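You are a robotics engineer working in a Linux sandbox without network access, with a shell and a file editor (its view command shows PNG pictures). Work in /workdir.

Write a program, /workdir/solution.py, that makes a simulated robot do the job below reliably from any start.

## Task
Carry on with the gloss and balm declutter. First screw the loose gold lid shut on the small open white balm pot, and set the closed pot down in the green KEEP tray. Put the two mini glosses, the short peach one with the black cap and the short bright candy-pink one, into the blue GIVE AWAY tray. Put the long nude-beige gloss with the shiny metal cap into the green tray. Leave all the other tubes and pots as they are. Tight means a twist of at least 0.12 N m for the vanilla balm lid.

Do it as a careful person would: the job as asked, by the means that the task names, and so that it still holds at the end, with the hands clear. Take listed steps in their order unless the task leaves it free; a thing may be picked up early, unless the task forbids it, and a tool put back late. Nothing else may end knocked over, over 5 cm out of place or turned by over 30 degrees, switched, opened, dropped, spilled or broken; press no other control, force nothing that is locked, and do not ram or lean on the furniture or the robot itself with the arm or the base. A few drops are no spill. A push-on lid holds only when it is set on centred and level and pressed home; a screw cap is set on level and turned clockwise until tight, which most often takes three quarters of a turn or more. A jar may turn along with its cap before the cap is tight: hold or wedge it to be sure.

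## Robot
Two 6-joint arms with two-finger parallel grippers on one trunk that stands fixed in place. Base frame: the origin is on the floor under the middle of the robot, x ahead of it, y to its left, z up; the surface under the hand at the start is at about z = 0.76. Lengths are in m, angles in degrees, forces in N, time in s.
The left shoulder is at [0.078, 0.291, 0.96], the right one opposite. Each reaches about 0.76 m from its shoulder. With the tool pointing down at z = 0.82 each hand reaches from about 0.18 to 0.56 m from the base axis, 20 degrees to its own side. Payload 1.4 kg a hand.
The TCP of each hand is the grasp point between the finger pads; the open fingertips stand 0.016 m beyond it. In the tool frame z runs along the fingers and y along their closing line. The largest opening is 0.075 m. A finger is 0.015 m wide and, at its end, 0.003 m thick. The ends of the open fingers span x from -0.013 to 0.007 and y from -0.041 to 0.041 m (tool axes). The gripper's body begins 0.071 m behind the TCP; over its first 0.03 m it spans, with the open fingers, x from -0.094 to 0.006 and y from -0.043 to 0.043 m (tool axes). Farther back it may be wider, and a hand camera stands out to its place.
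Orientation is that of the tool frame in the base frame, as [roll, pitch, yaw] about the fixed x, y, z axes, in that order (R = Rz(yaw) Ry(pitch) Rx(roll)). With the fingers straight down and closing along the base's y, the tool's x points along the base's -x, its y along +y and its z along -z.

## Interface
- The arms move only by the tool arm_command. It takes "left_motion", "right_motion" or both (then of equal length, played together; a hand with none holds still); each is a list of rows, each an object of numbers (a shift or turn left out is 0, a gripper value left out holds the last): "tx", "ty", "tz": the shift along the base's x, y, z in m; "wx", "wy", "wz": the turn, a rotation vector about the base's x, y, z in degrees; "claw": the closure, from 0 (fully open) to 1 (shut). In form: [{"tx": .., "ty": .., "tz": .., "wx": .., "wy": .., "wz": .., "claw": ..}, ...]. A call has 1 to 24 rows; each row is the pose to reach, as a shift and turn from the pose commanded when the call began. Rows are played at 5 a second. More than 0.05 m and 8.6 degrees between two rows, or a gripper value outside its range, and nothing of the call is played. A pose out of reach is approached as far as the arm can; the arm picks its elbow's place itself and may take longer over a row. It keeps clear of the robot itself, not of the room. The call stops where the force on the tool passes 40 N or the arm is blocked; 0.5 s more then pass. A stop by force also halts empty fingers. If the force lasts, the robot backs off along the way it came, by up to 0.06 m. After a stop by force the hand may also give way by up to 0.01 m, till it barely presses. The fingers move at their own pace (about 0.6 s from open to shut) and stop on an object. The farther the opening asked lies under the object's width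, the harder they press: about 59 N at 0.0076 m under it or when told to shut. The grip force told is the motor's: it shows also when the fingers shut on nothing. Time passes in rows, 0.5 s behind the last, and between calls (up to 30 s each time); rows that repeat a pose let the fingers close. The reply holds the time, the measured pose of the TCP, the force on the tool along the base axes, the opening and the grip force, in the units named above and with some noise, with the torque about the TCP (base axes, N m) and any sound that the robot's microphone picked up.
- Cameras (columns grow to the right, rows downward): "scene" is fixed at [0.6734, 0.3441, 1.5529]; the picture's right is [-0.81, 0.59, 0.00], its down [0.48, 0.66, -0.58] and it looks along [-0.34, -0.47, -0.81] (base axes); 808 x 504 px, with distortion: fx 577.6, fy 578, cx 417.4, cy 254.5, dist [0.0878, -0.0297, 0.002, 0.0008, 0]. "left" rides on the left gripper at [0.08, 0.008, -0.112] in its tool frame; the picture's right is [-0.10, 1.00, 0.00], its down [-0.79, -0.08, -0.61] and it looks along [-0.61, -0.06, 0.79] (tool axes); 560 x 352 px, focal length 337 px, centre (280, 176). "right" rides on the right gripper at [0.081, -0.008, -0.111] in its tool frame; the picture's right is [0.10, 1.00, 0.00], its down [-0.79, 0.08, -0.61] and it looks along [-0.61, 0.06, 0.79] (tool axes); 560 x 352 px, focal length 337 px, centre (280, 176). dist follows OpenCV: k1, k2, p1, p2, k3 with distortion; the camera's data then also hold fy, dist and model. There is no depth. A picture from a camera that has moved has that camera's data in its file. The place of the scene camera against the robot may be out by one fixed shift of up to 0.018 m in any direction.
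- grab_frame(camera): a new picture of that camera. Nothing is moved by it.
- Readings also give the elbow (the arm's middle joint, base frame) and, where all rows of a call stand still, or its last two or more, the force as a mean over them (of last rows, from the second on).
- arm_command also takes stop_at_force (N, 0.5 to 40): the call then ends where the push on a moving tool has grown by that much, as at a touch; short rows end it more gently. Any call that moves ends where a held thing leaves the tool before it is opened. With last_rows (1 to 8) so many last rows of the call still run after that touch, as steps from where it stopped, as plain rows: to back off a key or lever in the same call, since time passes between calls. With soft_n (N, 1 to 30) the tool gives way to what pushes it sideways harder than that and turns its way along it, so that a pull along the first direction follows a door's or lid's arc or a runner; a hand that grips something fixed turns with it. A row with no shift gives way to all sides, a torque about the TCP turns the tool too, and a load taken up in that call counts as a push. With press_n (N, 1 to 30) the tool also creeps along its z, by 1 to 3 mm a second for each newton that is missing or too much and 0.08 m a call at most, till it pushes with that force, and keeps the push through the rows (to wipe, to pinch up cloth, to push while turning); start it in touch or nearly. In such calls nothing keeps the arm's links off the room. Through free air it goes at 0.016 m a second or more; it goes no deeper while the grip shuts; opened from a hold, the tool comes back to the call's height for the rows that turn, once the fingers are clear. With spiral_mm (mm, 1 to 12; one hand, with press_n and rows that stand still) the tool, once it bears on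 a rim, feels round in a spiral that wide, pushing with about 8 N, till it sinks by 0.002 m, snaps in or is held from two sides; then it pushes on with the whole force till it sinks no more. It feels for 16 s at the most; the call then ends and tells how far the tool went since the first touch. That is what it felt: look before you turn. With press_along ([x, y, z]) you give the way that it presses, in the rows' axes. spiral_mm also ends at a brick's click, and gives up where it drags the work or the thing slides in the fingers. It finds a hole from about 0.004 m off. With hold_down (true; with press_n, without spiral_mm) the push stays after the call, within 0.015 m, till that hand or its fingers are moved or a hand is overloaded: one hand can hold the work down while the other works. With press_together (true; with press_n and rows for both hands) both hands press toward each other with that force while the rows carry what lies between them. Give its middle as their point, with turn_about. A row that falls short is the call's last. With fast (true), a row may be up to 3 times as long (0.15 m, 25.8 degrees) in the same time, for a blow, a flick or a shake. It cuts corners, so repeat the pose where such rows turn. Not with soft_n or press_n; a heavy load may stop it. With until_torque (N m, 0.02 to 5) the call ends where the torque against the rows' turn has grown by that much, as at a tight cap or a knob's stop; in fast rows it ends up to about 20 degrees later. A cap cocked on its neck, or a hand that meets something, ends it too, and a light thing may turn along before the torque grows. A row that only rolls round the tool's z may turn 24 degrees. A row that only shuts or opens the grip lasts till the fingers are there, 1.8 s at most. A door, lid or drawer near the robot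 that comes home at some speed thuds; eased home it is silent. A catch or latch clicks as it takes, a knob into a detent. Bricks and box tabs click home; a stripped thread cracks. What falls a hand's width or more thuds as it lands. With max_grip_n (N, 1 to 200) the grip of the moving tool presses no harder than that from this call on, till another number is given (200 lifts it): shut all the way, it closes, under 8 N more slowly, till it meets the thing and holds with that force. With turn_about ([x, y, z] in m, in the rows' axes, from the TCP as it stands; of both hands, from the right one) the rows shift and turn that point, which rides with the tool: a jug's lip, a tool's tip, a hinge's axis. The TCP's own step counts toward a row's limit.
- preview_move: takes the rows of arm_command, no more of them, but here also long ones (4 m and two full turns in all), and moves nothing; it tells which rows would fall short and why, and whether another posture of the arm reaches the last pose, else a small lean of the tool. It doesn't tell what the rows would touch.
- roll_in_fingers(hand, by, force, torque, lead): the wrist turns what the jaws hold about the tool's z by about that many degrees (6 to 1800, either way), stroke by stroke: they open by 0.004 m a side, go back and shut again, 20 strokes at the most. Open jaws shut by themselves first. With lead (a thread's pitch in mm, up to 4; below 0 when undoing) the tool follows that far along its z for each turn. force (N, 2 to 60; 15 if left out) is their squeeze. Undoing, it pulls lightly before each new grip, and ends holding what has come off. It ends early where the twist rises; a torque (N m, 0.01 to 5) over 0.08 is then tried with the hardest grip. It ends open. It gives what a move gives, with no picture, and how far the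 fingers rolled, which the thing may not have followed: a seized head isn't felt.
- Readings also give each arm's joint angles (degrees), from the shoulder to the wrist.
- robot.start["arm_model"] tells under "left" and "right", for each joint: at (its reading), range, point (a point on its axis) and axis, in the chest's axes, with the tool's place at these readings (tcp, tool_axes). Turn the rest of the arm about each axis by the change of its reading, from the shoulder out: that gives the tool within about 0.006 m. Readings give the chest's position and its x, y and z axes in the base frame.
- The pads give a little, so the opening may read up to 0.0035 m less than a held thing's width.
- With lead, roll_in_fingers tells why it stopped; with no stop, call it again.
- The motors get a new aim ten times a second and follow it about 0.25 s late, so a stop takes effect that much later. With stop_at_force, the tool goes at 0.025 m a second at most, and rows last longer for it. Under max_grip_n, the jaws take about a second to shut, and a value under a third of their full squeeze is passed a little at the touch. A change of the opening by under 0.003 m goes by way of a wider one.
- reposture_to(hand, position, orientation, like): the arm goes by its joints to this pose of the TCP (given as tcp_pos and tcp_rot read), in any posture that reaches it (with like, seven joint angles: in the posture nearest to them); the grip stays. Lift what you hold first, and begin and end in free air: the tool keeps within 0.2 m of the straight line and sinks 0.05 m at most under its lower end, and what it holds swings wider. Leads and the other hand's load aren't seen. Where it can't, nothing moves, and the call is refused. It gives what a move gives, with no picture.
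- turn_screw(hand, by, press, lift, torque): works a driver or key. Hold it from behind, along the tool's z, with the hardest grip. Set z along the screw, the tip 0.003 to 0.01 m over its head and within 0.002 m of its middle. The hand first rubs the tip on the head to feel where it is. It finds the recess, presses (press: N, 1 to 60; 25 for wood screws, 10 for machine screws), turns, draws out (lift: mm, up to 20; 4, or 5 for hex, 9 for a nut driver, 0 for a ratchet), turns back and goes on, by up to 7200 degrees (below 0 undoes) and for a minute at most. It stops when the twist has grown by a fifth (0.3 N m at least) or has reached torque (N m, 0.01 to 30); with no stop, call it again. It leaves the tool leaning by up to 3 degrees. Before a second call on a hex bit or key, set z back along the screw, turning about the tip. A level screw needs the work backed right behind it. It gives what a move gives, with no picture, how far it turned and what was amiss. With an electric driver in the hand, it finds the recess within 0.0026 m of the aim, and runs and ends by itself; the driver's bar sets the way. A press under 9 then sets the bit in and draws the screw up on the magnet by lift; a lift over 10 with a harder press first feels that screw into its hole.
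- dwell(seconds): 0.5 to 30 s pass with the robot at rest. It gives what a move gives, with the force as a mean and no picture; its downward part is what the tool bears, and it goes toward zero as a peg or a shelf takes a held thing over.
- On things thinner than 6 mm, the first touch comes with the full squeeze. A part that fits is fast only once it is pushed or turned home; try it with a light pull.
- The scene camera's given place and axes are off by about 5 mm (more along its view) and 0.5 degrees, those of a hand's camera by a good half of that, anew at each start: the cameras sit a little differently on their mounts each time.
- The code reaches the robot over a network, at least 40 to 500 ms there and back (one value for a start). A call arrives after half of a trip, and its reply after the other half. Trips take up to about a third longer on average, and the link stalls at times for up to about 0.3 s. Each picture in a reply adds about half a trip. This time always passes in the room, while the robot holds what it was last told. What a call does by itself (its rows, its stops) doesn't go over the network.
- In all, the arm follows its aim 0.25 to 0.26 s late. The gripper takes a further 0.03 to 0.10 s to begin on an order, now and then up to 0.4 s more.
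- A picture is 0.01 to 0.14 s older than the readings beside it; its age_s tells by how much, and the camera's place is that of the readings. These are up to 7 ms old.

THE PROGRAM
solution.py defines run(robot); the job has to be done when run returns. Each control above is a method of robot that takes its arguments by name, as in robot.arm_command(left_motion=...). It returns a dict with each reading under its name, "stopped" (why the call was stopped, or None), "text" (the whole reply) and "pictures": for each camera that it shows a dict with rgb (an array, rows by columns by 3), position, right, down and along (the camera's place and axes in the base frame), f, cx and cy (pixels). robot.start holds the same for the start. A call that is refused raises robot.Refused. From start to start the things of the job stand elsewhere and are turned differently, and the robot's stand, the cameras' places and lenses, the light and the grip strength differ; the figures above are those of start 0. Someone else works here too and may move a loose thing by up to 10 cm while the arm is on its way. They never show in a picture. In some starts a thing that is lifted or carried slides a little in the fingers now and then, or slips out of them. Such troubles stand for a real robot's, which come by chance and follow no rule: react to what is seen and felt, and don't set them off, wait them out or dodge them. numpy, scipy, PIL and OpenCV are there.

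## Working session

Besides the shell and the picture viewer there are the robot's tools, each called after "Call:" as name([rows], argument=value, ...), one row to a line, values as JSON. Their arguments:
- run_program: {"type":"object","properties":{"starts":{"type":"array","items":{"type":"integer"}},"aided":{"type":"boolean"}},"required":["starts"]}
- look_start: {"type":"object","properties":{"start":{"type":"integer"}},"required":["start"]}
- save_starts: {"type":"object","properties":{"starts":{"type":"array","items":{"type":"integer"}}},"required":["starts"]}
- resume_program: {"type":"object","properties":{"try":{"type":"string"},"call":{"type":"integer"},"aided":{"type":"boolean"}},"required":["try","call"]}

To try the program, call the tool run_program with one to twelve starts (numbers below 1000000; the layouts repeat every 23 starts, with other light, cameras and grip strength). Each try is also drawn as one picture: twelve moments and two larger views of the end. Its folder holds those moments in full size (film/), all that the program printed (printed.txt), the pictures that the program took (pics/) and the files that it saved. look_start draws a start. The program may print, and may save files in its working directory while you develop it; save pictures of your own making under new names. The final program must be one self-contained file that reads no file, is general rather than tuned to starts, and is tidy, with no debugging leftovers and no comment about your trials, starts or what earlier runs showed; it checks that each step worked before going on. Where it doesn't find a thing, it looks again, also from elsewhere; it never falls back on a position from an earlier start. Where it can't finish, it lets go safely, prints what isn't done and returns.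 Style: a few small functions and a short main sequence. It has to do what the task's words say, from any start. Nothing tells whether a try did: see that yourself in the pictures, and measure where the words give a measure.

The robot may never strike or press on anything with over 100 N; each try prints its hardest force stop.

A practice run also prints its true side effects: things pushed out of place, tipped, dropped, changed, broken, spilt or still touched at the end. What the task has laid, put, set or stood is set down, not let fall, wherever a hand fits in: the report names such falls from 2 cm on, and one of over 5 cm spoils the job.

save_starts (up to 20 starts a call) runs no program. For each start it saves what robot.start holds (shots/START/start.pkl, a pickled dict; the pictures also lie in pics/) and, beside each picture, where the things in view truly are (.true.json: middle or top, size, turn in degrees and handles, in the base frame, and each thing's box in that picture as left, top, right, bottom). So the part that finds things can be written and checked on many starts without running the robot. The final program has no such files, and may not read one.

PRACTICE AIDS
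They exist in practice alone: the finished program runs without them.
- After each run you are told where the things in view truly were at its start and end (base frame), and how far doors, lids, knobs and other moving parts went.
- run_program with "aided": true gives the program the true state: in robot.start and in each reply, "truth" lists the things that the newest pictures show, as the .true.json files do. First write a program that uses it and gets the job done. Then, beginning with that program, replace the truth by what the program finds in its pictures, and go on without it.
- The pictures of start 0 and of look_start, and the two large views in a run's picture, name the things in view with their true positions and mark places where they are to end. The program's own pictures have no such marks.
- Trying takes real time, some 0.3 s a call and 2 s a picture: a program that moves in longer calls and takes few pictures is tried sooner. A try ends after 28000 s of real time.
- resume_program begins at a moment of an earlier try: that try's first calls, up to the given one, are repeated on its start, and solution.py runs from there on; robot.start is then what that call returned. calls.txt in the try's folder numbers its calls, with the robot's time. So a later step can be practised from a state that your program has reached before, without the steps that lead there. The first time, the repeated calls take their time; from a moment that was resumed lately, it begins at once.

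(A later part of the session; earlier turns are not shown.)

```bash
cd /workdir && ls -la . src exp && cat build.sh && cat src/00_head.py src/10_arm.py
```

```text
.:
total 88
drwxr-xr-x  9 agent agent  4096 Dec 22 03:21 .
drwxr-xr-x 22 root  root   4096 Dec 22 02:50 ..
-rwxr-xr-x  1 agent agent   180 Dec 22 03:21 build.sh
drwxr-xr-x  2 agent agent  4096 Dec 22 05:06 exp
drwxr-xr-x  2 agent agent  4096 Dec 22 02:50 pics
drwxr-xr-x 45 agent agent  4096 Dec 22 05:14 runs
drwxr-xr-x 42 agent agent  4096 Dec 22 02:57 shots
-rw-r--r--  1 agent agent 42374 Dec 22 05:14 solution.py
drwxr-xr-x  2 agent agent  4096 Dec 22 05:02 src
drwxr-xr-x  3 agent agent  4096 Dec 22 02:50 start0
drwxr-xr-x  3 agent agent  4096 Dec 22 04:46 tmp
-rw-r--r--  1 agent agent   721 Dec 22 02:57 tools_montage.py

exp:
total 88
drwxr-xr-x 2 agent agent 4096 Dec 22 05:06 .
drwxr-xr-x 9 agent agent 4096 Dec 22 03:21 ..
-rw-r--r-- 1 agent agent 5175 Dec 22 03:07 ba.py
-rw-r--r-- 1 agent agent  359 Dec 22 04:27 data.py
-rw-r--r-- 1 agent agent 1367 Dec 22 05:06 dev.py
-rw-r--r-- 1 agent agent 2786 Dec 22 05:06 e1.py
-rw-r--r-- 1 agent agent  979 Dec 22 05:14 e2.py
-rw-r--r-- 1 agent agent 2936 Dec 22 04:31 evaldet.py
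-rw-r--r-- 1 agent agent 1642 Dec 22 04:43 fills.py
-rw-r--r-- 1 agent agent 2711 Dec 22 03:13 fitmodel.py
-rw-r--r-- 1 agent agent 1714 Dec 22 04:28 gauge.py
-rw-r--r-- 1 agent agent 1818 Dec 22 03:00 kin.py
-rw-r--r-- 1 agent agent 1955 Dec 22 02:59 lib0.py
-rw-r--r-- 1 agent agent 2122 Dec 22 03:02 lib1.py
-rw-r--r-- 1 agent agent 1556 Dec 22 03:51 lidlib.py
-rw-r--r-- 1 agent agent  805 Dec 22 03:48 mkstate.py
-rw-r--r-- 1 agent agent 1293 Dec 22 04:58 redetect.py
-rw-r--r-- 1 agent agent 2284 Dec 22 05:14 replay.py
-rw-r--r-- 1 agent agent 2535 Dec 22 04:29 samples.py
-rw-r--r-- 1 agent agent 1039 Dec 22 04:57 samples2.py
-rw-r--r-- 1 agent agent  537 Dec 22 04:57 show.py

src:
total 64
drwxr-xr-x 2 agent agent  4096 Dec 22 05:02 .
drwxr-xr-x 9 agent agent  4096 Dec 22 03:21 ..
-rw-r--r-- 1 agent agent  2297 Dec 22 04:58 00_head.py
-rw-r--r-- 1 agent agent 11383 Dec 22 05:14 10_arm.py
-rw-r--r-- 1 agent agent  4530 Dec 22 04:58 20_view.py
-rw-r--r-- 1 agent agent  6179 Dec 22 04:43 30_calib.py
-rw-r--r-- 1 agent agent  6954 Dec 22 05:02 40_things.py
-rw-r--r-- 1 agent agent  8272 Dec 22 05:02 50_handling.py
-rw-r--r-- 1 agent agent   413 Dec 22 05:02 60_lid.py
#!/bin/bash
# usage: build.sh [experiment main]
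cd /workdir; cat src/[0-9]*.py > solution.py
cp solution.py tmp/core.py
if [ -n "$1" ]; then cat exp/dev.py "$1" >> solution.py; fi
"""Gloss and balm declutter.

Each arm first measures its own errors from the wood grain that its hand camera sees.
Every thing is then found by colour and shape, looked at from close by, gripped with the
fingertips and carried low over the table. Lengths are in m and angles in degrees.
"""
from contextlib import suppress
from dataclasses import dataclass
from functools import cached_property
from itertools import chain, combinations, product
from typing import NamedTuple

import cv2
import numpy as np
from scipy.ndimage import map_coordinates
from scipy.optimize import least_squares, minimize
from scipy.spatial.transform import Rotation

TABLE = 0.76
UP = np.array([0.0, 0.0, 1.0])


class Setback(Exception):
    """A step did not work and may be tried again."""


# ---------------------------------------------------------------- geometry

def turn(vector):
    return cv2.Rodrigues(np.radians(np.asarray(vector, float)))[0]


def pose(position, rotation=np.eye(3)):
    result = np.eye(4)
    result[:3, :3], result[:3, 3] = rotation, position
    return result


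def gap(goal, start):
    """Shift and turn, in base axes, that lead from one pose to another."""
    spin = Rotation.from_matrix(goal[:3, :3] @ start[:3, :3].T).as_rotvec(degrees=True)
    return np.r_[goal[:3, 3] - start[:3, 3], spin]


def moved(start, shift, spin=(0, 0, 0)):
    return pose(start[:3, 3] + shift, turn(spin) @ start[:3, :3])


def lifted(start, z):
    return moved(start, UP * (z - start[2, 3]))


def transform(matrix, points):
    """Apply a pose, a homography or a camera matrix to rows of points."""
    result = points @ matrix[:, :-1].T + matrix[:, -1]
    return result[..., :-1] / result[..., -1:]


def hand(position, yaw, lean, roll=0.0):
    """Pose of fingertips that point down, leaning out towards the heading yaw."""
    return pose(position, turn(UP * yaw) @ turn([roll, 0, 0]) @ turn([0, 180 - lean, 0]))


def heading(vector):
    return np.degrees(np.arctan2(vector[1], vector[0]))


def nearest(angle, target, period):
    return target + (angle - target + period / 2) % period - period / 2


def apart(first, second):
    return np.linalg.norm(first[:2, 3] - second[:2, 3])


def along(angle):
    return np.array([np.cos(np.radians(angle)), np.sin(np.radians(angle)), 0.0])


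# ---------------------------------------------------------------- arms

OPENING = 0.075
TIP = pose([0.003, 0, 0.016])
JOINTS = [0, 1, 3, 4, 5, 6]
CRUISE = TABLE + 0.045
LEAST_ELBOW = 26  # a straighter arm sways
MARGIN = np.array([2, 2, 3.5, 1.5, 2, 2])
STIFFNESS = np.radians([80, 80, 80, 10, 10, 10])
DEAD_BAND = np.array([0.17, 0.7, 0.45, 0.3, 0.3, 0.28])
BACKLASH = np.array([0.14, 0.02, 0.02, 0.02, 0.08, 0.05])
# Spread of the errors: joint zeros, sag under weight, base height and tilt, camera mount.
ERROR_SPREAD = np.r_[0.01, 1, 1, 2, 2, 2, 0.01, 1, 1, 3, 3, 0.01, 0.003, 0.5, 0.5, [0.003] * 3, [0.4] * 3]


class Arm:
    """One arm, steered by the true pose of the point between its fingertips."""

    def __init__(self, robot, side):
        model = robot.start["arm_model"][side]
        chest = pose(robot.start["chest position"], np.transpose(robot.start["chest axes"]))
        self.robot, self.side = robot, side
        self.sign = 1 if side == "left" else -1
        self.zero = np.array(model["at"])[JOINTS]
        self.limits = np.array(model["range"])[JOINTS].T
        self.limits[0, 2] = LEAST_ELBOW
        self.pivots = transform(chest, np.array(model["point"])[JOINTS])
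        self.axes = np.array(model["axis"])[JOINTS] @ chest[:3, :3].T
        self.home = chest @ pose(model["tcp"], Rotation.from_matrix(np.transpose(model["tool_axes"])).as_matrix())
        self.error = np.zeros(len(ERROR_SPREAD))
        self.q, self.aim, self.slack = self.zero, self.zero, np.zeros(6)
        self.load, self.parked, self.woods = None, False, []
        self.read(robot.start)

    def read(self, reply):
        q = np.array(reply[self.side + "_joint angles"])[JOINTS]
        angles = Rotation.from_euler("xyz", reply[self.side + "_tcp_rot"], degrees=True)
        self.tcp = pose(reply[self.side + "_tcp_pos"], angles.as_matrix())
        self.slack = np.clip(self.slack + q - self.q, -BACKLASH, BACKLASH)
        self.q, self.reply, self.width = q, reply, reply[self.side + "_width"]

    def chain(self, q):
        """Pose of the TCP as the motors read it, and the fingertips' motion per degree."""
        frame, pivots, axes = np.eye(4), [], []
        for pivot, axis, angle in zip(self.pivots, self.axes, q - self.zero):
            pivots.append(transform(frame, pivot))
            axes.append(frame[:3, :3] @ axis)
            rotation = turn(axis * angle)
            frame = frame @ pose(pivot - rotation @ pivot, rotation)
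        tcp = frame @ self.home
        levers = np.cross(axes, (tcp @ TIP)[:3, 3] - np.array(pivots))
        return tcp, np.vstack([np.radians(levers.T), np.transpose(axes)])

    def correction(self, q, slack):
        """Transform from where the hand is read to where it truly is."""
        tcp, jacobian = self.chain(q)
        centre = tcp[:3, :3] @ [-0.045, 0, -0.14]
        weight = np.degrees(jacobian[2]) + np.cross(jacobian[3:].T, centre)[:, 2]
        true_q = q + self.error[:6] + self.error[6:12] * weight - slack
        tilt = turn([*self.error[13:15], 0])
        base = pose(self.pivots[0] - tilt @ self.pivots[0] + UP * self.error[12], tilt)
        return base @ self.chain(true_q)[0] @ np.linalg.inv(tcp)

    def tip(self):
        return self.correction(self.q, self.slack) @ self.tcp @ TIP

    def solve(self, goal, q=None, margin=1.0):
        """Joint angles that bring the fingertips to a pose, or None if it is out of reach."""
        q = self.q if q is None else q
        rounding = np.linalg.inv(self.chain(self.q)[0]) @ self.tcp
        low, high = self.limits[0] + margin * MARGIN, self.limits[1] - margin * MARGIN
        for _ in range(20):
            tcp, jacobian = self.chain(q)
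            miss = gap(goal, self.correction(q, self.slack) @ tcp @ rounding @ TIP)
            if np.abs(miss[:3]).max() < 5e-5 and np.abs(miss[3:]).max() < 0.02:
                return q
            step = np.linalg.lstsq(jacobian, miss, rcond=None)[0]
            q = np.clip(q + step / max(1, np.abs(step).max() / 25), low, high)
        return None

    def effort(self, goal):
        """How awkward a pose is, by the hand's tilt and twist and the elbow's straightness."""
        q, tilt = self.solve(goal, self.zero, margin=3), np.degrees(np.arccos(-goal[2, 2].clip(-1, 1)))
        if q is None:
            return np.inf
        return tilt + 2 * max(0, tilt - 32) + 0.6 * max(0, 54 - q[2]) + 0.05 * abs(q[5])

    def bearing(self, place):
        return heading(place[:2, 3] - self.pivots[0, :2])

    def distance(self, place):
        return apart(place, pose(self.pivots[0]))

    def send(self, aims, opening=None, **options):
        """Command a row for each set of joint angles."""
        start = self.chain(self.aim)[0]
        rows = [dict(zip(["tx", "ty", "tz", "wx", "wy", "wz"], gap(self.chain(aim)[0], start).tolist())) for aim in aims]
        if opening is not None:
            rows = [dict(row, claw=float(np.clip(1 - opening / OPENING, 0, 1))) for row in rows]
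        self.read(self.robot.arm_command(**{self.side + "_motion": rows}, **options))
        self.aim, self.parked = aims[-1], False
        trouble = self.reply["stopped"] or next((key for key in self.reply if "out of reach" in key), None)
        if trouble:
            self.relax()
            raise Setback(trouble)

    def relax(self):
        """Make the commanded pose the measured one."""
        self.aim = self.q
        with suppress(self.robot.Refused):
            self.read(self.robot.reposture_to(hand=self.side, position=self.reply[self.side + "_tcp_pos"],
                                              orientation=self.reply[self.side + "_tcp_rot"],
                                              like=self.reply[self.side + "_joint angles"]))

    def follow(self, path, **options):
        """Run through joint angles, leading each joint by its friction."""
        start, previous, lead, aims = self.q, self.q, self.aim - self.q, []
        for q, rest in zip(path, np.abs(path[-1] - np.array([self.q] + path[:-1]))):
            wanted = np.where(q > previous, DEAD_BAND, -DEAD_BAND)
            if np.abs(path[-1] - start).max() < 2:
                wanted = np.where((lead / wanted > 1) & (lead / wanted < 2), lead, wanted)
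            lead = lead + np.clip(wanted - lead, -0.35, 0.35) * (np.maximum(rest, np.abs(path[-1] - start)) > 0.04)
            aims.append(q + lead)
            previous = q
        self.send(aims, **options)

    def posture(self, tip):
        """Place, yaw, lean and roll of the fingertips, with the yaw on the wrist's own side."""
        yaw, roll, pitch = Rotation.from_matrix(tip[:3, :3] @ turn([0, 180, 0])).as_euler("ZXY", degrees=True)
        return np.r_[tip[:3, 3], nearest(yaw, self.bearing(tip), 360), -pitch, roll]

    def move(self, goal, step=0.025, **options):
        """Go straight to a pose, easing in and out."""
        start, end, q = self.posture(self.tip()), self.posture(goal), self.solve(goal)
        if q is None:
            raise Setback("a pose is out of reach")
        rows = max(np.linalg.norm((end - start)[:3]) / step, (np.abs(q - self.q) / [4, 3, 4, 4.5, 4.5, 4.5]).max(),
                   np.linalg.norm(gap(goal, self.tip())[3:]) / 4.5)
        legs = int(rows / 22) + 1
        count = max(6, int(rows / legs) + 3)
        path = [self.q]
        for share in np.add.outer(range(legs), 0.5 - 0.5 * np.cos(np.pi * np.arange(1, count + 1) / count)).flat:
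            x, y, z, *angles = start + (end - start) * share / legs
            path.append(self.solve(hand([x, y, z], *angles), path[-1], margin=0.5))
            if path[-1] is None:
                raise Setback("the way is out of reach")
        for leg in range(legs):
            self.follow(path[1 + leg * count:1 + (leg + 1) * count], **options)

    def settle(self, goal, sideways=0.0007, upright=0.0012):
        """Creep to a pose against the joints' friction, mostly with the wrist; tell if it got there."""
        weights = 1 / np.array([0.0002, 0.0002, 0.0005, 0.7, 0.7, 0.7])
        for _ in range(14):
            miss = gap(goal, self.tip())
            if np.linalg.norm(miss[:2]) < sideways and abs(miss[2]) < upright:
                return True
            jacobian = self.chain(self.q)[1]
            system = np.vstack([jacobian * weights[:, None], np.diag([10, 20, 8, 2.5, 2.5, 2.5])])
            step = np.linalg.lstsq(system, np.r_[miss * weights, np.zeros(6)], rcond=None)[0]
            step *= np.linalg.norm(jacobian[:3] * step, axis=0) > 0.0002
            step += np.sign(step) * np.maximum(0, 0.55 * DEAD_BAND - np.sign(step) * (self.aim - self.q))
            self.send([self.aim + step * share for share in (0.3, 0.7, 1, 1)])
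        return np.linalg.norm(gap(goal, self.tip())[:3]) < 0.003

    def twist(self, angle, force):
        """Turn the grip about the upright while pressing down; tell the torque that it met at the end."""
        def press(q):
            return -force * np.degrees(self.chain(q)[1][2]) / STIFFNESS

        shares, rest = [0.2, 0.4, 0.6, 0.8, 1, 1], self.aim
        self.send([rest + press(self.q) * share for share in shares])
        start, path = self.tip(), [self.q]
        for part in np.linspace(0, angle, 24)[1:]:
            path.append(self.solve(moved(start, 0, UP * part), path[-1], margin=0.5))
            if path[-1] is None:
                self.relax()
                raise Setback("the turn is out of reach")
        self.send([q + np.clip((q - before) / 0.1, -1, 1) * DEAD_BAND + press(q) for before, q in zip(path, path[1:])])
        lag = abs((self.aim - self.q - press(self.q))[5])
        self.send([self.q + (self.aim - self.q) * (1 - share) for share in shares])
        return lag

    def rise(self):
        if self.tip()[2, 3] < CRUISE - 0.008:
            self.move(lifted(self.tip(), CRUISE), step=0.008)

    def cruise(self, goal, **options):
        """Go to a pose well above the table, drawing the hand in on the way if need be."""
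        self.rise()
        try:
            self.move(goal, **options)
        except Setback as setback:
            if "way is out of reach" not in str(setback):
                raise
            bearing = self.bearing((self.tip() + goal) / 2)
            self.move(lifted(hand(self.pivots[0] + 0.42 * along(bearing), bearing, 15), goal[2, 3]), **options)
            self.move(goal)

    def travel(self, goal, **options):
        """Go to any pose, by way of the cruising height unless it is close by."""
        far = apart(goal, self.tip()) > 0.012 or np.linalg.norm(gap(goal, self.tip())[3:]) > 15
        if far:
            self.cruise(lifted(goal, max(goal[2, 3], CRUISE)), **options)
        if not far or goal[2, 3] < CRUISE - 0.002:
            self.move(goal, step=0.008, **options)

    def park(self):
        if not self.parked:
            self.cruise(hand([0.24, self.sign * 0.40, TABLE + 0.19], 0, 0))
        self.parked = True

    def grip(self, opening, **options):
        self.send([self.aim] * 5, opening, **options)

    def look(self):
        """Take a picture once the hand has come to rest."""
        for _ in range(6):
            before = self.tcp
            self.read(self.robot.dwell(seconds=0.5))
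            if np.linalg.norm((self.tcp - before)[:3, 3]) < 0.0004:
                break
        return View(self.robot.grab_frame(camera=self.side)["pictures"][self.side], self)
```

```bash
cd /workdir && cat src/20_view.py src/30_calib.py src/40_things.py
```

```text
# ---------------------------------------------------------------- pictures

FINGER = np.array([[x, y, z] for z, xs, ys in [(0.017, (-0.005, 0.007), (0, 0.0045)), (-0.06, (-0.06, 0.008), (-0.001, 0.026))]
                   for x in xs for y in ys])
# Middle and spread of each colour's tones: logs of red over green, green over blue and brightness.
COLOURS = {"wood": ([0.0, 0.0, -0.1], [0.10, 0.07, 0.45]),
           "black": ([-0.42, -0.22, -1.0], [0.07, 0.06, 0.38]),
           "white": ([-0.44, -0.19, 0.9], [0.05, 0.05, 0.40]),
           "cream": ([-0.44, -0.06, 1.15], [0.04, 0.04, 0.20]),
           "gold": ([-0.30, 0.16, 0.75], [0.07, 0.11, 0.35]),
           "beige": ([-0.255, -0.19, 0.8], [0.045, 0.035, 0.28]),
           "pearl": ([-0.33, -0.11, 0.8], [0.03, 0.025, 0.25]),
           "candy": ([0.11, -0.45, 0.55], [0.08, 0.06, 0.40]),
           "mauve": ([-0.13, -0.35, 0.3], [0.06, 0.05, 0.35]),
           "green": ([-0.60, -0.13, 0.75], [0.055, 0.045, 0.55]),
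           "blue": ([-0.60, -0.35, 0.65], [0.06, 0.055, 0.60])}


class View:
    """A picture without distortion, and the camera's true place."""

    def __init__(self, picture, arm=None):
        self.lens = np.array([[picture["f"], 0, picture["cx"] - 0.5],
                              [0, picture.get("fy", picture["f"]), picture["cy"] - 0.5], [0, 0, 1]])
        self.rgb = picture["rgb"].astype(np.float32)
        if picture.get("dist") is not None:
            self.rgb = cv2.undistort(self.rgb, self.lens, np.array(picture["dist"], float))
        axes = Rotation.from_matrix(np.transpose([picture["right"], picture["down"], picture["along"]]))
        self.given, self.arm = pose(picture["position"], axes.as_matrix()), arm
        logs = np.log(cv2.GaussianBlur(self.rgb, (0, 0), 0.8) + 4)
        self.raw_tones = np.dstack([logs[..., 0] - logs[..., 1], logs[..., 1] - logs[..., 2], logs.mean(2)])
        self.woods = arm.woods if arm else []
        self.woods.append(np.median(self.raw_tones[(self.raw_tones[..., 0] > 0.3) & (self.raw_tones[..., 2] < 4.9)], axis=0))
        if arm:
            self.q, self.slack, self.tcp, self.width, self.load = arm.q, arm.slack, arm.tcp, arm.width, arm.load
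        self.update()

    def update(self):
        """Place the camera by the arm's present calibration."""
        self.camera = self.given
        if self.arm:
            correction = self.arm.correction(self.q, self.slack)
            self.camera = correction @ self.given @ pose(self.arm.error[15:18], turn(self.arm.error[18:]))
            self.tool = correction @ self.tcp
        self.matrix = self.lens @ np.linalg.inv(self.camera)[:3]

    def project(self, points):
        return transform(self.matrix, points)

    def plane(self, z):
        """Homography from x and y at a height to pixels."""
        return np.c_[self.matrix[:, :2], self.matrix[:, 2] * z + self.matrix[:, 3]]

    def ground(self, pixels, z=TABLE):
        return transform(np.linalg.inv(self.plane(z)), pixels)

    @cached_property
    def tones(self):
        """The pixels' tones against those that the wood has in this camera."""
        return self.raw_tones - np.median(self.woods, axis=0)

    def wood(self):
        return (np.abs(self.tones) < [0.27, 0.22, 0.55]).all(2)

    @cached_property
    def clear(self):
        """Pixels that the gripper and its load do not cover."""
        mask = np.ones(self.rgb.shape[:2], np.float32)
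        if self.arm:
            bodies = [(FINGER + [0, self.width / 2, 0]) * [1, side, 1] for side in (1, -1)]
            for corners in bodies + ([] if self.load is None else [transform(TIP, self.load)]):
                cv2.fillConvexPoly(mask, cv2.convexHull(np.int32(self.project(transform(self.tool, corners)))), 0)
            mask[285:] = 0
        return mask

    @cached_property
    def odds(self):
        odds = {name: (1 + np.sum(((self.tones - np.float32(middle)) / np.float32(spread)) ** 2, axis=2) / 8) ** -6
                for name, (middle, spread) in COLOURS.items()}
        total = sum(odds.values()) + 0.003
        return {name: self.clear * value / total for name, value in odds.items()}

    def share(self, colours):
        """How surely each pixel has one of some colours."""
        return sum(self.odds[name] for name in colours.split())

    def score(self, colours):
        """1 for some colours, 0 for glare and for what is covered, -1 for all else."""
        return self.share(colours) + self.share(colours + " white cream").clip(max=self.clear) - self.clear


# ---------------------------------------------------------------- calibration

MAP = np.array([[0.001, 0, 0.15], [0, 0.001, -0.55], [0, 0, 1]])
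MAP_SIZE = (700, 1100)
JITTER = np.array([0.0004, 0.0004, 0.0002, 0.04, 0.04, 0.07])
FINGER_ENDS = np.array([[0.006, -0.039, 0.016], [0.006, 0.039, 0.016]])
# Ahead, sideways, height of the fingertips, yaw from the arm's own bearing, lean.
SURVEY = [(0.31, 0.24, 0.19, 0, 0), (0.38, 0.08, 0.16, 15, 0), (0.44, 0.26, 0.13, -45, 8),
          (0.52, 0.20, 0.13, 0, 20), (0.58, 0.12, 0.07, -10, 33), (0.52, 0.04, 0.07, 35, 22),
          (0.47, 0.10, 0.08, 80, 3), (0.50, 0.14, 0.06, 10, 12), (0.47, 0.05, 0.07, -50, 10)]


def grain_map(view):
    """The wood grain as seen from straight above, and where it is seen."""
    def flat(image):
        return cv2.warpPerspective(image, warp, MAP_SIZE, flags=cv2.INTER_LINEAR | cv2.WARP_INVERSE_MAP)

    def mean(radius):
        return cv2.GaussianBlur(grey * seen, (0, 0), radius) / (cv2.GaussianBlur(seen, (0, 0), radius) + 1e-6)

    warp = view.plane(TABLE) @ MAP
    grey = flat(cv2.GaussianBlur(np.log(view.rgb.sum(2) + 10), (0, 0), 0.7))
    cells = np.moveaxis(np.indices(MAP_SIZE[::-1])[::-1], 0, 2)
    near = np.linalg.norm(transform(MAP, cells) - view.camera[:2, 3], axis=2) < 1.5 * (view.camera[2, 3] - TABLE)
    near &= cells @ warp[2, :2] + warp[2, 2] > 0
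    seen = np.float32(near & (flat(cv2.erode(np.float32(view.wood()), np.ones((7, 7)))) > 0.99))
    return np.clip((mean(0.9) - mean(4)) * seen, -0.05, 0.05), seen, warp


def match_grain(first, second, half, reach):
    """Rows of a pixel in each of two pictures that show one spot, and a 2 x 2 weight."""
    edge, matches = half + reach, []
    shared = cv2.blur(first[1], (2 * half,) * 2) * cv2.blur(second[1], (2 * half,) * 2)
    for y, x in np.argwhere(shared[edge:-edge:half, edge:-edge:half] > 0.55) * half + edge:
        scores = cv2.matchTemplate(second[0][y - edge:y + edge + 1, x - edge:x + edge + 1],
                                   first[0][y - half:y + half + 1, x - half:x + half + 1], cv2.TM_CCORR_NORMED)
        _, best, _, (i, j) = cv2.minMaxLoc(scores)
        if best < 0.5 or not (0 < i < 2 * reach and 0 < j < 2 * reach):
            continue
        peak = scores[j - 1:j + 2, i - 1:i + 2].astype(float)
        skew = (peak[0, 2] + peak[2, 0] - peak[0, 0] - peak[2, 2]) / 4
        curve = np.array([[2 * best - peak[1, 0] - peak[1, 2], skew], [skew, 2 * best - peak[0, 1] - peak[2, 1]]])
        if np.linalg.eigvalsh(curve)[0] > 0.003:
            fine = np.linalg.solve(curve, [peak[1, 2] - peak[1, 0], peak[2, 1] - peak[0, 1]]) / 2
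            matches.append(np.r_[transform(first[2], np.array([x, y])),
                                 transform(second[2], fine + [x + i - reach, y + j - reach]),
                                 np.linalg.cholesky(curve / (1.05 - best)).T.ravel()])
    return np.reshape(matches, (-1, 8))


def finger_pixels(views):
    """Where the ends of the open fingers stand out against the wood."""
    redness, ends = np.array([view.rgb[..., 0] - view.rgb[..., 1] for view in views]), []
    woods = np.array([view.wood() for view in views])
    for x, y in np.int32(views[0].project(transform(views[0].tool, FINGER_ENDS))):
        clearest = np.argsort(-woods[:, y - 32:y + 25, x - 30:x + 30].sum((1, 2)))[:5]
        window = np.median(redness[clearest, y - 32:y + 40, x - 45:x + 45], axis=0)
        finger, wood = np.percentile(window, [3, 65])
        cover = np.clip(2 * (wood - window) / (wood - finger) - 0.5, 0, 1)
        _, labels, stats, _ = cv2.connectedComponentsWithStats(np.uint8(cover > 0.7))
        cover *= cv2.dilate(np.uint8(labels == 1 + stats[1:, cv2.CC_STAT_AREA].argmax()), np.ones((5, 5)))
        top = np.interp(3.0, np.maximum.accumulate(cover.sum(1)), np.arange(len(cover)))
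        rows = np.exp(-0.5 * (np.arange(len(cover)) - top - 2) ** 2) @ cover
        ends.append([x - 45 + rows @ np.arange(len(rows)) / rows.sum(), y - 32 + top])
    return np.array(ends)


def calibrate(arm, views):
    """Fit the arm's errors so that all pictures agree on the grain and on the fingers."""
    def misfit(scaled):
        error, jitters = np.split(scaled, [len(ERROR_SPREAD)])
        if not np.array_equal(arm.error, error * ERROR_SPREAD):
            arm.error = error * ERROR_SPREAD
            for view in views:
                view.update()
        cameras = np.array([moved(view.camera, jitter[:3], jitter[3:])
                            for view, jitter in zip(views, jitters.reshape(-1, 6) * JITTER)])[owners]
        directions = np.einsum("nkij,nkj->nki", cameras[..., :3, :3], rays)
        spots = cameras[..., :2, 3] + directions[..., :2] * (TABLE - cameras[..., 2:3, 3]) / directions[..., 2:]
        grain = np.einsum("nij,nj->ni", weights, spots[:, 0] - spots[:, 1]).ravel() * 1000 / tolerance
        fingers = np.mean([view.project(transform(view.tool, FINGER_ENDS)) for view in views], axis=0) - ends
        return np.r_[np.sign(grain) * np.sqrt(np.log1p(grain ** 2)), fingers.ravel() / 0.3, scaled]

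    ends, scaled = finger_pixels(views), np.zeros(len(ERROR_SPREAD) + 6 * len(views))
    for half, reach, tolerance in [(26, 20, 2.0), (20, 8, 0.5), (14, 3, 0.2)]:
        maps = [grain_map(view) for view in views]
        found = {pair: match_grain(maps[pair[0]], maps[pair[1]], half, reach)
                 for pair in combinations(range(len(views)), 2)}
        owners = np.repeat(list(found), [len(rows) for rows in found.values()], axis=0)
        matches = np.vstack(list(found.values()))
        rays = np.dstack([matches[:, :4].reshape(-1, 2, 2), np.ones((len(matches), 2))]) @ np.linalg.inv(views[0].lens).T
        weights = matches[:, 4:].reshape(-1, 2, 2)
        scaled = least_squares(misfit, scaled, ftol=1e-3, max_nfev=15, x_scale=30.0).x
        misfit(scaled)


def sweep(arm):
    """Pictures of the table from many sides."""
    views = []
    for x, y, z, yaw, lean in SURVEY:
        place = pose([x, arm.sign * y, TABLE + z])
        arm.cruise(hand(place[:3, 3], arm.bearing(place) + arm.sign * yaw, lean), opening=OPENING)
        views.append(arm.look())
    return views


# ---------------------------------------------------------------- finding things

HALF_TURN = pose([0, 0, 0], turn(UP * 180))
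RING = np.array([along(angle) for angle in range(0, 360, 10)])


def disc(radius, *heights):
    return np.vstack([RING * radius + UP * height for height in heights])


def rod(radius, *ends):
    return np.vstack([RING[::2, [2, 0, 1]] * radius + [end, 0, 0.007] for end in ends])


def slab(length, width, height):
    return RING * 0.012 + np.sign(RING + 1e-6) * [length / 2 - 0.012, width / 2 - 0.012, 0] + UP * height


class Part(NamedTuple):
    """A convex body, with the least shares of it that must have its colours and be in view."""
    colours: str
    corners: np.ndarray
    filled: float = 0.55
    seen: float = 0.7


@dataclass(eq=False)
class Thing:
    name: str
    parts: list
    halo: np.ndarray  # a wider outline, into which the first part's colours do not run on
    turns: tuple = ()  # headings to try against that of a patch; none for what is round
    width: float = 0.0  # between the jaws
    yaw: float = 0.0  # of the hand against the thing's length
    slot: tuple = (0, 0)  # its place in a tray


POT_BODY = np.vstack([disc(0.019, 0, 0.009), disc(0.0175, 0.017)])
TRAY_BODY = np.vstack([slab(0.160, 0.105, 0), slab(0.170, 0.115, 0.028)])
LID = Thing("lid", [Part("gold", disc(0.0195, 0, 0.009))], disc(0.028, 0, 0.009), width=0.039)
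POT = Thing("open pot", [Part("cream white", POT_BODY, seen=0.35), Part("cream", disc(0.009, 0.016), 0.33, 0)],
            disc(0.027, 0, 0.017), width=0.038)
CLOSED = Thing("closed pot", [Part("gold", disc(0.0195, 0.0105, 0.0195), 0.4), Part("gold white cream pearl", disc(0.0192, 0, 0.0195), 0.7)],
               disc(0.028, 0, 0.0195), width=0.039, slot=(0.036, 0.017))
PEACH = Thing("peach mini gloss", [Part("beige", rod(0.005, -0.029, -0.008)), Part("black", rod(0.0068, -0.005, 0.031), 0.33)],
              rod(0.006, -0.043, 0.033), (0, 180), 0.062, 90, (0.012, 0.018))
PINK = Thing("pink mini gloss", [Part("candy", rod(0.0058, -0.028, 0.028))],
             rod(0.006, -0.042, 0.042), (0,), 0.060, 90, (0.012, 0.018))
NUDE = Thing("nude gloss", [Part("beige", rod(0.005, -0.052, -0.001), seen=0.85),
                            Part("white blue black green", rod(0.006, 0.004, 0.055), 0.33, 0.3)],
             rod(0.006, -0.066, 0.055), (0, 180), 0.014, 0, (0, 0.020))
KEEP = Thing("green tray", [Part("green", TRAY_BODY, 0.45, 0.4)], slab(0.21, 0.155, 0.014), (0, 60, 120))
GIVE = Thing("blue tray", [Part("blue", TRAY_BODY, 0.45, 0.4)], slab(0.21, 0.155, 0.014), (0, 60, 120))


def covered(sums, pixels):
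    """Sum of a score over the convex hull of some pixels, from its sums along the rows."""
    start = cv2.convexHull(np.float32(pixels))[:, 0].astype(float)
    edge = np.roll(start, 1, axis=0) - start
    top, bottom = np.clip([start[:, 1].min(), start[:, 1].max()], 0, len(sums) - 1)
    rows = top + (bottom - top) * (np.arange(48) + 0.5) / 48
    share = (rows[:, None] - start[:, 1]) / (edge[:, 1] + 1e-9)
    columns, hit = start[:, 0] + share * edge[:, 0], (share >= 0) & (share <= 1)
    sides = columns.min(1, where=hit, initial=1e4), columns.max(1, where=hit, initial=-1e4)
    left, right = (map_coordinates(sums, [rows, side - 0.5], order=1, mode="nearest") for side in sides)
    return (right - left).mean() * (bottom - top)


def area(view, place, corners, image=None):
    """Pixels that an outline takes up, or the sum of an image over them."""
    pixels = np.float32(view.project(transform(place, corners)))
    return 1e-6 + (cv2.contourArea(cv2.convexHull(pixels)) if image is None else covered(np.cumsum(image, axis=1), pixels))


def clutter(view, place, corners, colour="wood"):
    """The share of an outline that is not seen to be bare."""
    return 1 - area(view, place, corners, view.share(colour)) / area(view, place, corners)


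def align(view, outlines, place, turning, step):
    """Shift a level pose till its outlines cover the most of their scores."""
    def shifted(x):
        return moved(place, [x[0] * step, x[1] * step, 0], UP * x[2] * 8 if turning else (0, 0, 0))

    def loss(x):
        return -sum(covered(sums, view.project(transform(shifted(x), corners))) for sums, corners in outlines)

    count = 3 if turning else 2
    options = {"initial_simplex": np.eye(count + 1, count) - 0.3, "xatol": 0.015, "fatol": np.inf, "maxfev": 150}
    result = minimize(loss, np.zeros(count), method="Nelder-Mead", options=options)
    return -result.fun, shifted(result.x)


def resembles(view, thing, place):
    """Whether enough of a thing is in view there, has its colours and ends where it should."""
    for part in thing.parts:
        whole, seen, filled = (area(view, place, part.corners, image) for image in (None, view.clear, view.share(part.colours)))
        if seen < part.seen * whole or filled < part.filled * seen - 1:
            return False
    colours, corners = thing.parts[0][:2]
    spilt, around = (area(view, place, thing.halo, image) - area(view, place, corners, image)
                     for image in (view.share(colours), view.clear))
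    return spilt < 0.25 * around + 1


def guesses(view, thing, floor):
    """Poses suggested by the patches of a thing's first colours that are about its size."""
    colours, corners = thing.parts[0][:2]
    middle, size = (corners.min(0) + corners.max(0)) / 2, np.ptp(corners[:, 0])
    patches = cv2.morphologyEx(np.uint8(view.share(colours) > 0.5), cv2.MORPH_OPEN, np.ones((3, 3)))
    _, labels, stats, _ = cv2.connectedComponentsWithStats(cv2.morphologyEx(patches, cv2.MORPH_CLOSE, np.ones((7, 7))))
    for label in 1 + np.argsort(-stats[1:, cv2.CC_STAT_AREA])[:25]:
        points = view.ground(np.argwhere(labels == label)[:, ::-1], floor + middle[2])
        centre, (spreads, axes) = points.mean(0), np.linalg.eigh(np.cov(points.T))
        if 0.12 < centre[0] < 0.8 and abs(centre[1]) < 0.52 and 0.35 < np.sqrt(12 * spreads[1]) / size < 1.8:
            for angle in np.add(thing.turns, heading(axes[:, 1])) if thing.turns else [0]:
                yield pose([*centre, floor], turn(UP * angle)) @ pose([-middle[0], 0, 0])


def detect(views, thing, expected=None):
    """The pose of a thing where it shows best in some pictures, or None."""
    best_score, best = 0, None
    for view in views:
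        outlines = [(np.cumsum(view.score(part.colours), axis=1), part.corners) for part in thing.parts]
        for guess in guesses(view, thing, TABLE) if expected is None else [expected, *guesses(view, thing, expected[2, 3])]:
            score, place = align(view, outlines, guess, thing.turns, np.ptp(thing.halo[:, 1]) / 12 + 0.002)
            if score > best_score and resembles(view, thing, place):
                best_score, best = score, place
    if best is not None and expected is not None and 180 not in thing.turns and best[:3, 0] @ expected[:3, 0] < 0:
        best = best @ HALF_TURN
    return best
```

```bash
cd /workdir && cat src/50_handling.py src/60_lid.py exp/dev.py exp/e1.py
```

```text
# ---------------------------------------------------------------- handling things

LEANS = range(0, 41, 4)
TRAY_FLOOR = pose(UP * 0.004)
FINGER_ROOM = disc(0.012, 0)


class Desk:
    """The two arms, and where each thing was last seen."""

    def __init__(self, robot):
        self.robot, self.places, self.views = robot, {}, []
        self.arms = [Arm(robot, "left"), Arm(robot, "right")]

    def take(self, arm):
        """Clear the table for one arm."""
        for other in self.arms:
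            if other is not arm:
                other.park()
        return arm

    def survey(self):
        self.views = []
        for arm in self.arms:
            views = sweep(self.take(arm))
            if not arm.error.any():
                calibrate(arm, views)
            self.views += views

    def find(self, thing):
        """Roughly where a thing is."""
        if thing not in self.places:
            if not self.views:
                self.survey()
            place = detect(self.views, thing)
            if place is None:
                self.take(None)
                place = detect([View(self.robot.grab_frame(camera="scene")["pictures"]["scene"])], thing)
            self.note(thing, place)
        return self.places[thing]

    def note(self, thing, place):
        if place is None:
            self.places.pop(thing, None)
            self.views = []
            raise Setback(f"the {thing.name} is not to be seen")
        inside = thing.width and any(lies_in(self.places[tray], place) for tray in (KEEP, GIVE) if tray in self.places)
        self.places[thing] = lifted(place, TABLE + (TRAY_FLOOR[2, 3] if inside else 0))

    def watch(self, arm, thing, aim, tolerance):
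        """Follow a thing with the hand till it lies where the hand was aimed."""
        for _ in range(5):
            place = self.find(thing)
            self.take(arm).travel(aim(place), opening=OPENING if arm.load is None else None)
            view = arm.look()
            self.note(thing, detect([view], thing, place))
            if apart(place, self.places[thing]) < tolerance:
                return view
        raise Setback(f"the {thing.name} does not keep its place")

    def inspect(self, arm, thing):
        """Look at a thing and its surroundings from above."""
        def aim(place):
            return min((hand(place[:3, 3], arm.bearing(place), lean) @ pose([0.04, 0, -0.13]) for lean in range(-8, 33, 8)),
                       key=arm.effort)

        return self.watch(arm, thing, aim, 0.035)

    def nearest_arm(self, *things):
        return min(self.arms, key=lambda arm: max(arm.distance(self.find(thing)) for thing in things))


def lies_in(tray, place):
    return (np.abs((np.linalg.inv(tray) @ place)[:2, 3]) < [0.078, 0.05]).all()


def grip_pose(thing, place, yaw, lean, roll):
    """Pose of the fingertips round a thing, just clear of what it lies on."""
    if thing.turns:
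        yaw = nearest(heading(place[:3, 0]) + thing.yaw, yaw, 180)
    height = 0.0025 + 0.003 * np.sin(np.radians(lean)) + 0.015 * np.sin(np.radians(abs(roll)))
    return hand(place[:3, 3] + UP * height - along(yaw) * (0.002 if thing.yaw else 0), yaw, lean, roll)


def best_grip(arm, thing, place, leans, view=None):
    """Effort, and yaw, lean and roll, of the easiest grip; with a picture, one with room for the fingers."""
    bearing, options = arm.bearing(place), []
    yaws = bearing + np.arange(-90, 91, 15)
    if thing.turns:
        yaws = {nearest(heading(place[:3, 0]) + thing.yaw, bearing + side, 180) for side in (-40, 40)}
    for yaw, lean, roll in product(yaws, leans, range(-12, 13, 4) if thing is NUDE else [0]):
        effort = arm.effort(grip_pose(thing, place, yaw, lean, roll))
        if view:
            effort += sum(40 * clutter(view, moved(place, along(yaw + side) * (thing.width / 2 + 0.012)), FINGER_ROOM)
                          for side in (-90, 90))
        options.append((effort, (yaw, lean, roll)))
    return min(options)


def end_leans(thing, lean):
    """A tube that is held by its ends may roll on the way; all else must stay level."""
    return LEANS if thing.yaw else [lean]


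def plan(arm, thing, start, end, view=None):
    """Effort and grip with which an arm can carry a thing from one place to another."""
    options = []
    for lean in LEANS:
        effort, grip = best_grip(arm, thing, start, [lean], view)
        if np.isfinite(effort):
            effort += best_grip(arm, thing, end, end_leans(thing, lean))[0]
        options.append((effort, grip))
    return min(options)


def close_jaws(arm, thing, goal):
    """Come down the last bit round a thing and grip it."""
    above = goal @ pose([0, 0, -0.009])
    arm.move(above, step=0.004, opening=thing.width + 0.018)
    arm.settle(above, 0.0012, 0.002)
    arm.move(goal, step=0.003)
    if not arm.settle(goal, 0.001):
        raise Setback(f"the fingers do not get round the {thing.name}")
    arm.grip(0)
    if not -0.006 < arm.width - thing.width < 0.004:
        raise Setback(f"the fingers missed the {thing.name}")


def pick(desk, arm, thing, grip):
    def aim(height):
        return lambda place: moved(grip_pose(thing, place, *grip), UP * height)

    desk.watch(arm, thing, aim(0.04), 0.012)
    desk.watch(arm, thing, aim(0.024), 0.005)
    close_jaws(arm, thing, aim(0)(desk.places[thing]))
    arm.load = transform(np.linalg.inv(arm.tip()) @ desk.places[thing], 1.1 * np.vstack([part.corners for part in thing.parts]))
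    arm.origin = arm.tip()
    arm.rise()


def set_down(arm, goal):
    """Lower what is held till it stands, let go and come away."""
    above = moved(goal, UP * 0.009)
    arm.travel(above)
    arm.settle(above, 0.002, 0.002)
    arm.move(goal, step=0.003)
    arm.load = None
    arm.grip(arm.width + 0.012)
    arm.rise()


def free_spot(desk, arm, thing):
    """A bare place on the table that is handy for both arms."""
    def cost(spot):
        bare = min(clutter(view, spot, disc(max(0.05, thing.halo.max() + 0.015), 0)) for view in views)
        return max(other.distance(spot) for other in desk.arms) + 2 * max(bare, 0.04)

    views = sweep(desk.take(arm))
    return min((pose([x, y, TABLE], desk.find(thing)[:3, :3])
                for x in np.arange(0.32, 0.56, 0.015) for y in np.arange(-0.12, 0.121, 0.015)), key=cost)


def bring_near(desk, thing):
    """Move a thing to where both arms have room to work on it."""
    arm = desk.nearest_arm(thing)
    spot = free_spot(desk, arm, thing)
    view = desk.inspect(arm, thing)
    effort, grip = plan(arm, thing, desk.places[thing], spot, view)
    if not np.isfinite(effort):
        raise Setback(f"the {thing.name} is out of reach")
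    pick(desk, arm, thing, grip)
    set_down(arm, grip_pose(thing, spot, *best_grip(arm, thing, spot, end_leans(thing, grip[1]))[1]))
    desk.note(thing, spot)


def slot_in(view, tray, place, thing):
    """The emptier of a thing's two places in a tray, in the tray's axes."""
    slot = TRAY_FLOOR @ pose([*thing.slot, 0])
    outline = slab(np.ptp(thing.halo[:, 0]), max(0.04, np.ptp(thing.halo[:, 1])), 0)
    return min(slot, HALF_TURN @ slot, key=lambda slot: clutter(view, place @ slot, outline, tray.parts[0].colours))


def stow(desk, thing, tray):
    """Bring a thing one carry nearer to its tray; tell whether it already lies in there."""
    arm = desk.nearest_arm(tray)
    view = desk.inspect(arm, tray)
    seen = detect([view], thing, desk.places.get(thing))
    if seen is not None and lies_in(desk.places[tray], seen):
        return True
    slot = slot_in(view, tray, desk.places[tray], thing)
    arm = min(desk.arms, key=lambda arm: plan(arm, thing, desk.find(thing), desk.places[tray] @ slot)[0])
    view = desk.inspect(arm, thing)
    effort, grip = plan(arm, thing, desk.places[thing], desk.places[tray] @ slot, view)
    if not np.isfinite(effort):
        bring_near(desk, thing)
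        return False

    def aim(place):
        return grip_pose(thing, place @ slot, *best_grip(arm, thing, place @ slot, end_leans(thing, grip[1]))[1])

    pick(desk, arm, thing, grip)
    desk.watch(arm, tray, lambda place: lifted(aim(place), CRUISE), 0.015)
    set_down(arm, aim(desk.places[tray]))
    desk.note(thing, desk.places[tray] @ slot)
    return False


# ---------------------------------------------------------------- the lid

STROKE = 90
PRESS = 30
AJAR = 0.055


def screwing_lean(arm, pot):
    """Effort and lean with which an arm can turn a whole stroke on the pot."""
    return min((max(arm.effort(grip_pose(LID, moved(pot, UP * 0.011), arm.bearing(pot) + yaw, lean, 0))
                    for yaw in (-STROKE / 2, STROKE / 2)), lean) for lean in LEANS)


import pickle, time
np.set_printoptions(precision=2, suppress=True, linewidth=200)
class Logged:
    def __init__(s, robot):
        s.r=robot; s.start=robot.start; s.Refused=robot.Refused; s.log=[('start',{},robot.start)]; s.truth={}; s.n=0
        s.keep(robot.start)
    def keep(s,rep):
        for x in rep.get('truth',[]):
            if 'centre' in x: s.truth[x['name']]=x
    def __getattr__(s,name):
        def f(**kw):
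            rep=getattr(s.r,name)(**kw); s.n+=1; s.log.append((name,kw,rep)); s.keep(rep); return rep
        return f
    def mark(s,tag,**kw): s.log.append(('mark:'+tag,kw,{}))
    def save(s): pickle.dump(s.log,open('log.pkl','wb'))
def logged(main):
    def run(robot):
        global ROBOT
        ROBOT=r=Logged(robot)
        try: main(r)
        except Exception as e:
            import traceback; print('CRASH',repr(e),[(f.name,f.lineno) for f in traceback.extract_tb(e.__traceback__)])
        finally: r.save()
    return run
MM=np.array([1000,1000,1000,1,1,1])
_calibrate=calibrate
def calibrate(arm,views):
    _calibrate(arm,views); ROBOT.mark('calib',side=arm.side,error=arm.error)
_note=Desk.note
def note(self,thing,place):
    ROBOT.mark('note',thing=thing.name,place=place); _note(self,thing,place)
Desk.note=note
_look=Arm.look
def look(self):
    ROBOT.mark('look',load=self.load); return _look(self)
Arm.look=look
def lid_height(v,pot):
    gold,body=[np.cumsum(v.score(c),axis=1) for c in ('gold','gold white cream pearl')]
    hard=np.cumsum(2*v.share('gold')-v.clear,axis=1)
    f=lambda x:-sum(covered(s,v.project(c+[x[0]/1000,x[1]/1000,0]+pot[:3,3])) for s,c in ((hard,disc(0.0195,x[2]/1000,x[2]/1000+0.009)),(body,disc(0.0192,0,x[2]/1000+0.009))))
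    return minimize(f,[0,0,12],method='Nelder-Mead',options=dict(initial_simplex=np.array([0,0,12])+2*(np.eye(4,3)-0.3),xatol=0.05,fatol=1e9)).x[2]
def tell(arm,tag,pot=None):
    v=arm.look(); T=ROBOT.truth; l=T['vanilla balm lid']; p=T['vanilla balm pot']
    ROBOT.mark('lid',what=tag)
    return '%s d(%d,%d) f%d t%d|'%(tag,*np.round(1000*(np.array(l['centre'])-p['centre'])[:2]),1000*(l['foot_top_z'][0]-TABLE)+0.5,l['tilt']),v
@logged
def run(robot):
    desk=Desk(robot); rng=np.random.default_rng(int(1e4*robot.start['left_tcp_pos'][0]))
    arm=desk.nearest_arm(LID,POT)
    desk.inspect(arm,POT); view=desk.inspect(arm,LID)
    effort,lean=screwing_lean(arm,desk.places[POT])
    effort,grip=plan(arm,LID,desk.places[LID],desk.places[POT],view)
    print(arm.side,'lean',grip[1],lean,'dist %.2f'%arm.distance(desk.places[POT]))
    pick(desk,arm,LID,grip)
    aim=lambda h: (lambda place: grip_pose(LID,moved(place,UP*h),*best_grip(arm,LID,place,[grip[1]])[1]))
    desk.watch(arm,POT,aim(0.042),0.004); pot=desk.places[POT]
    off=rng.uniform(2,5.5); a=rng.uniform(0,360); shift=along(a)*off/1000
    above=moved(aim(0.021)(pot),shift); arm.move(above,step=0.004); arm.settle(above)
    arm.move(moved(aim(0.015)(pot),shift),step=0.003)
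    s,_=tell(arm,'held'); out='off %.1f@%d '%(off,a)+s
    arm.load=None; arm.grip(AJAR); s,v=tell(arm,'free'); out+=s
    yaw=arm.bearing(pot); lean=screwing_lean(arm,pot)[1]
    arm.rise(); arm.travel(grip_pose(LID,moved(pot,UP*0.02),yaw-45,lean,0))
    for y in (-45,45):
        g=grip_pose(LID,moved(pot,UP*0.002),yaw+y,lean,0); arm.move(g,step=0.004); arm.settle(g,0.002,0.0015); arm.grip(0); w=arm.width; arm.grip(AJAR)
        s,v=tell(arm,'sq%.1f'%(w*1000)); out+=s
    print(out); out=''; n=0
    for k in range(8):
        g=grip_pose(LID,moved(pot,UP*0.011),yaw+45,lean,0); arm.move(g,step=0.004)
        s,v=tell(arm,''); p=detect([v],CLOSED,pot); T=ROBOT.truth
        out+='\n %s h%.1f rel %d pot %d (%d,%d) '%(s,lid_height(v,pot),(T['vanilla balm pot']['yaw']-T['vanilla balm lid']['yaw'])%360,T['vanilla balm pot']['yaw'],*(1000*np.array(T['vanilla balm pot']['centre'][:2])))
        if n==2: break
        if p is None: out+='NOTSEEN '
        else: pot=p
        g=grip_pose(LID,moved(pot,UP*0.011),yaw+45,lean,0); arm.settle(g,0.001); arm.grip(0)
        lag=arm.twist(-90,PRESS); out+='lag %.2f'%lag; arm.grip(AJAR)
        n=n+1 if lag>1.0 else 0
    print(out); arm.rise()
```

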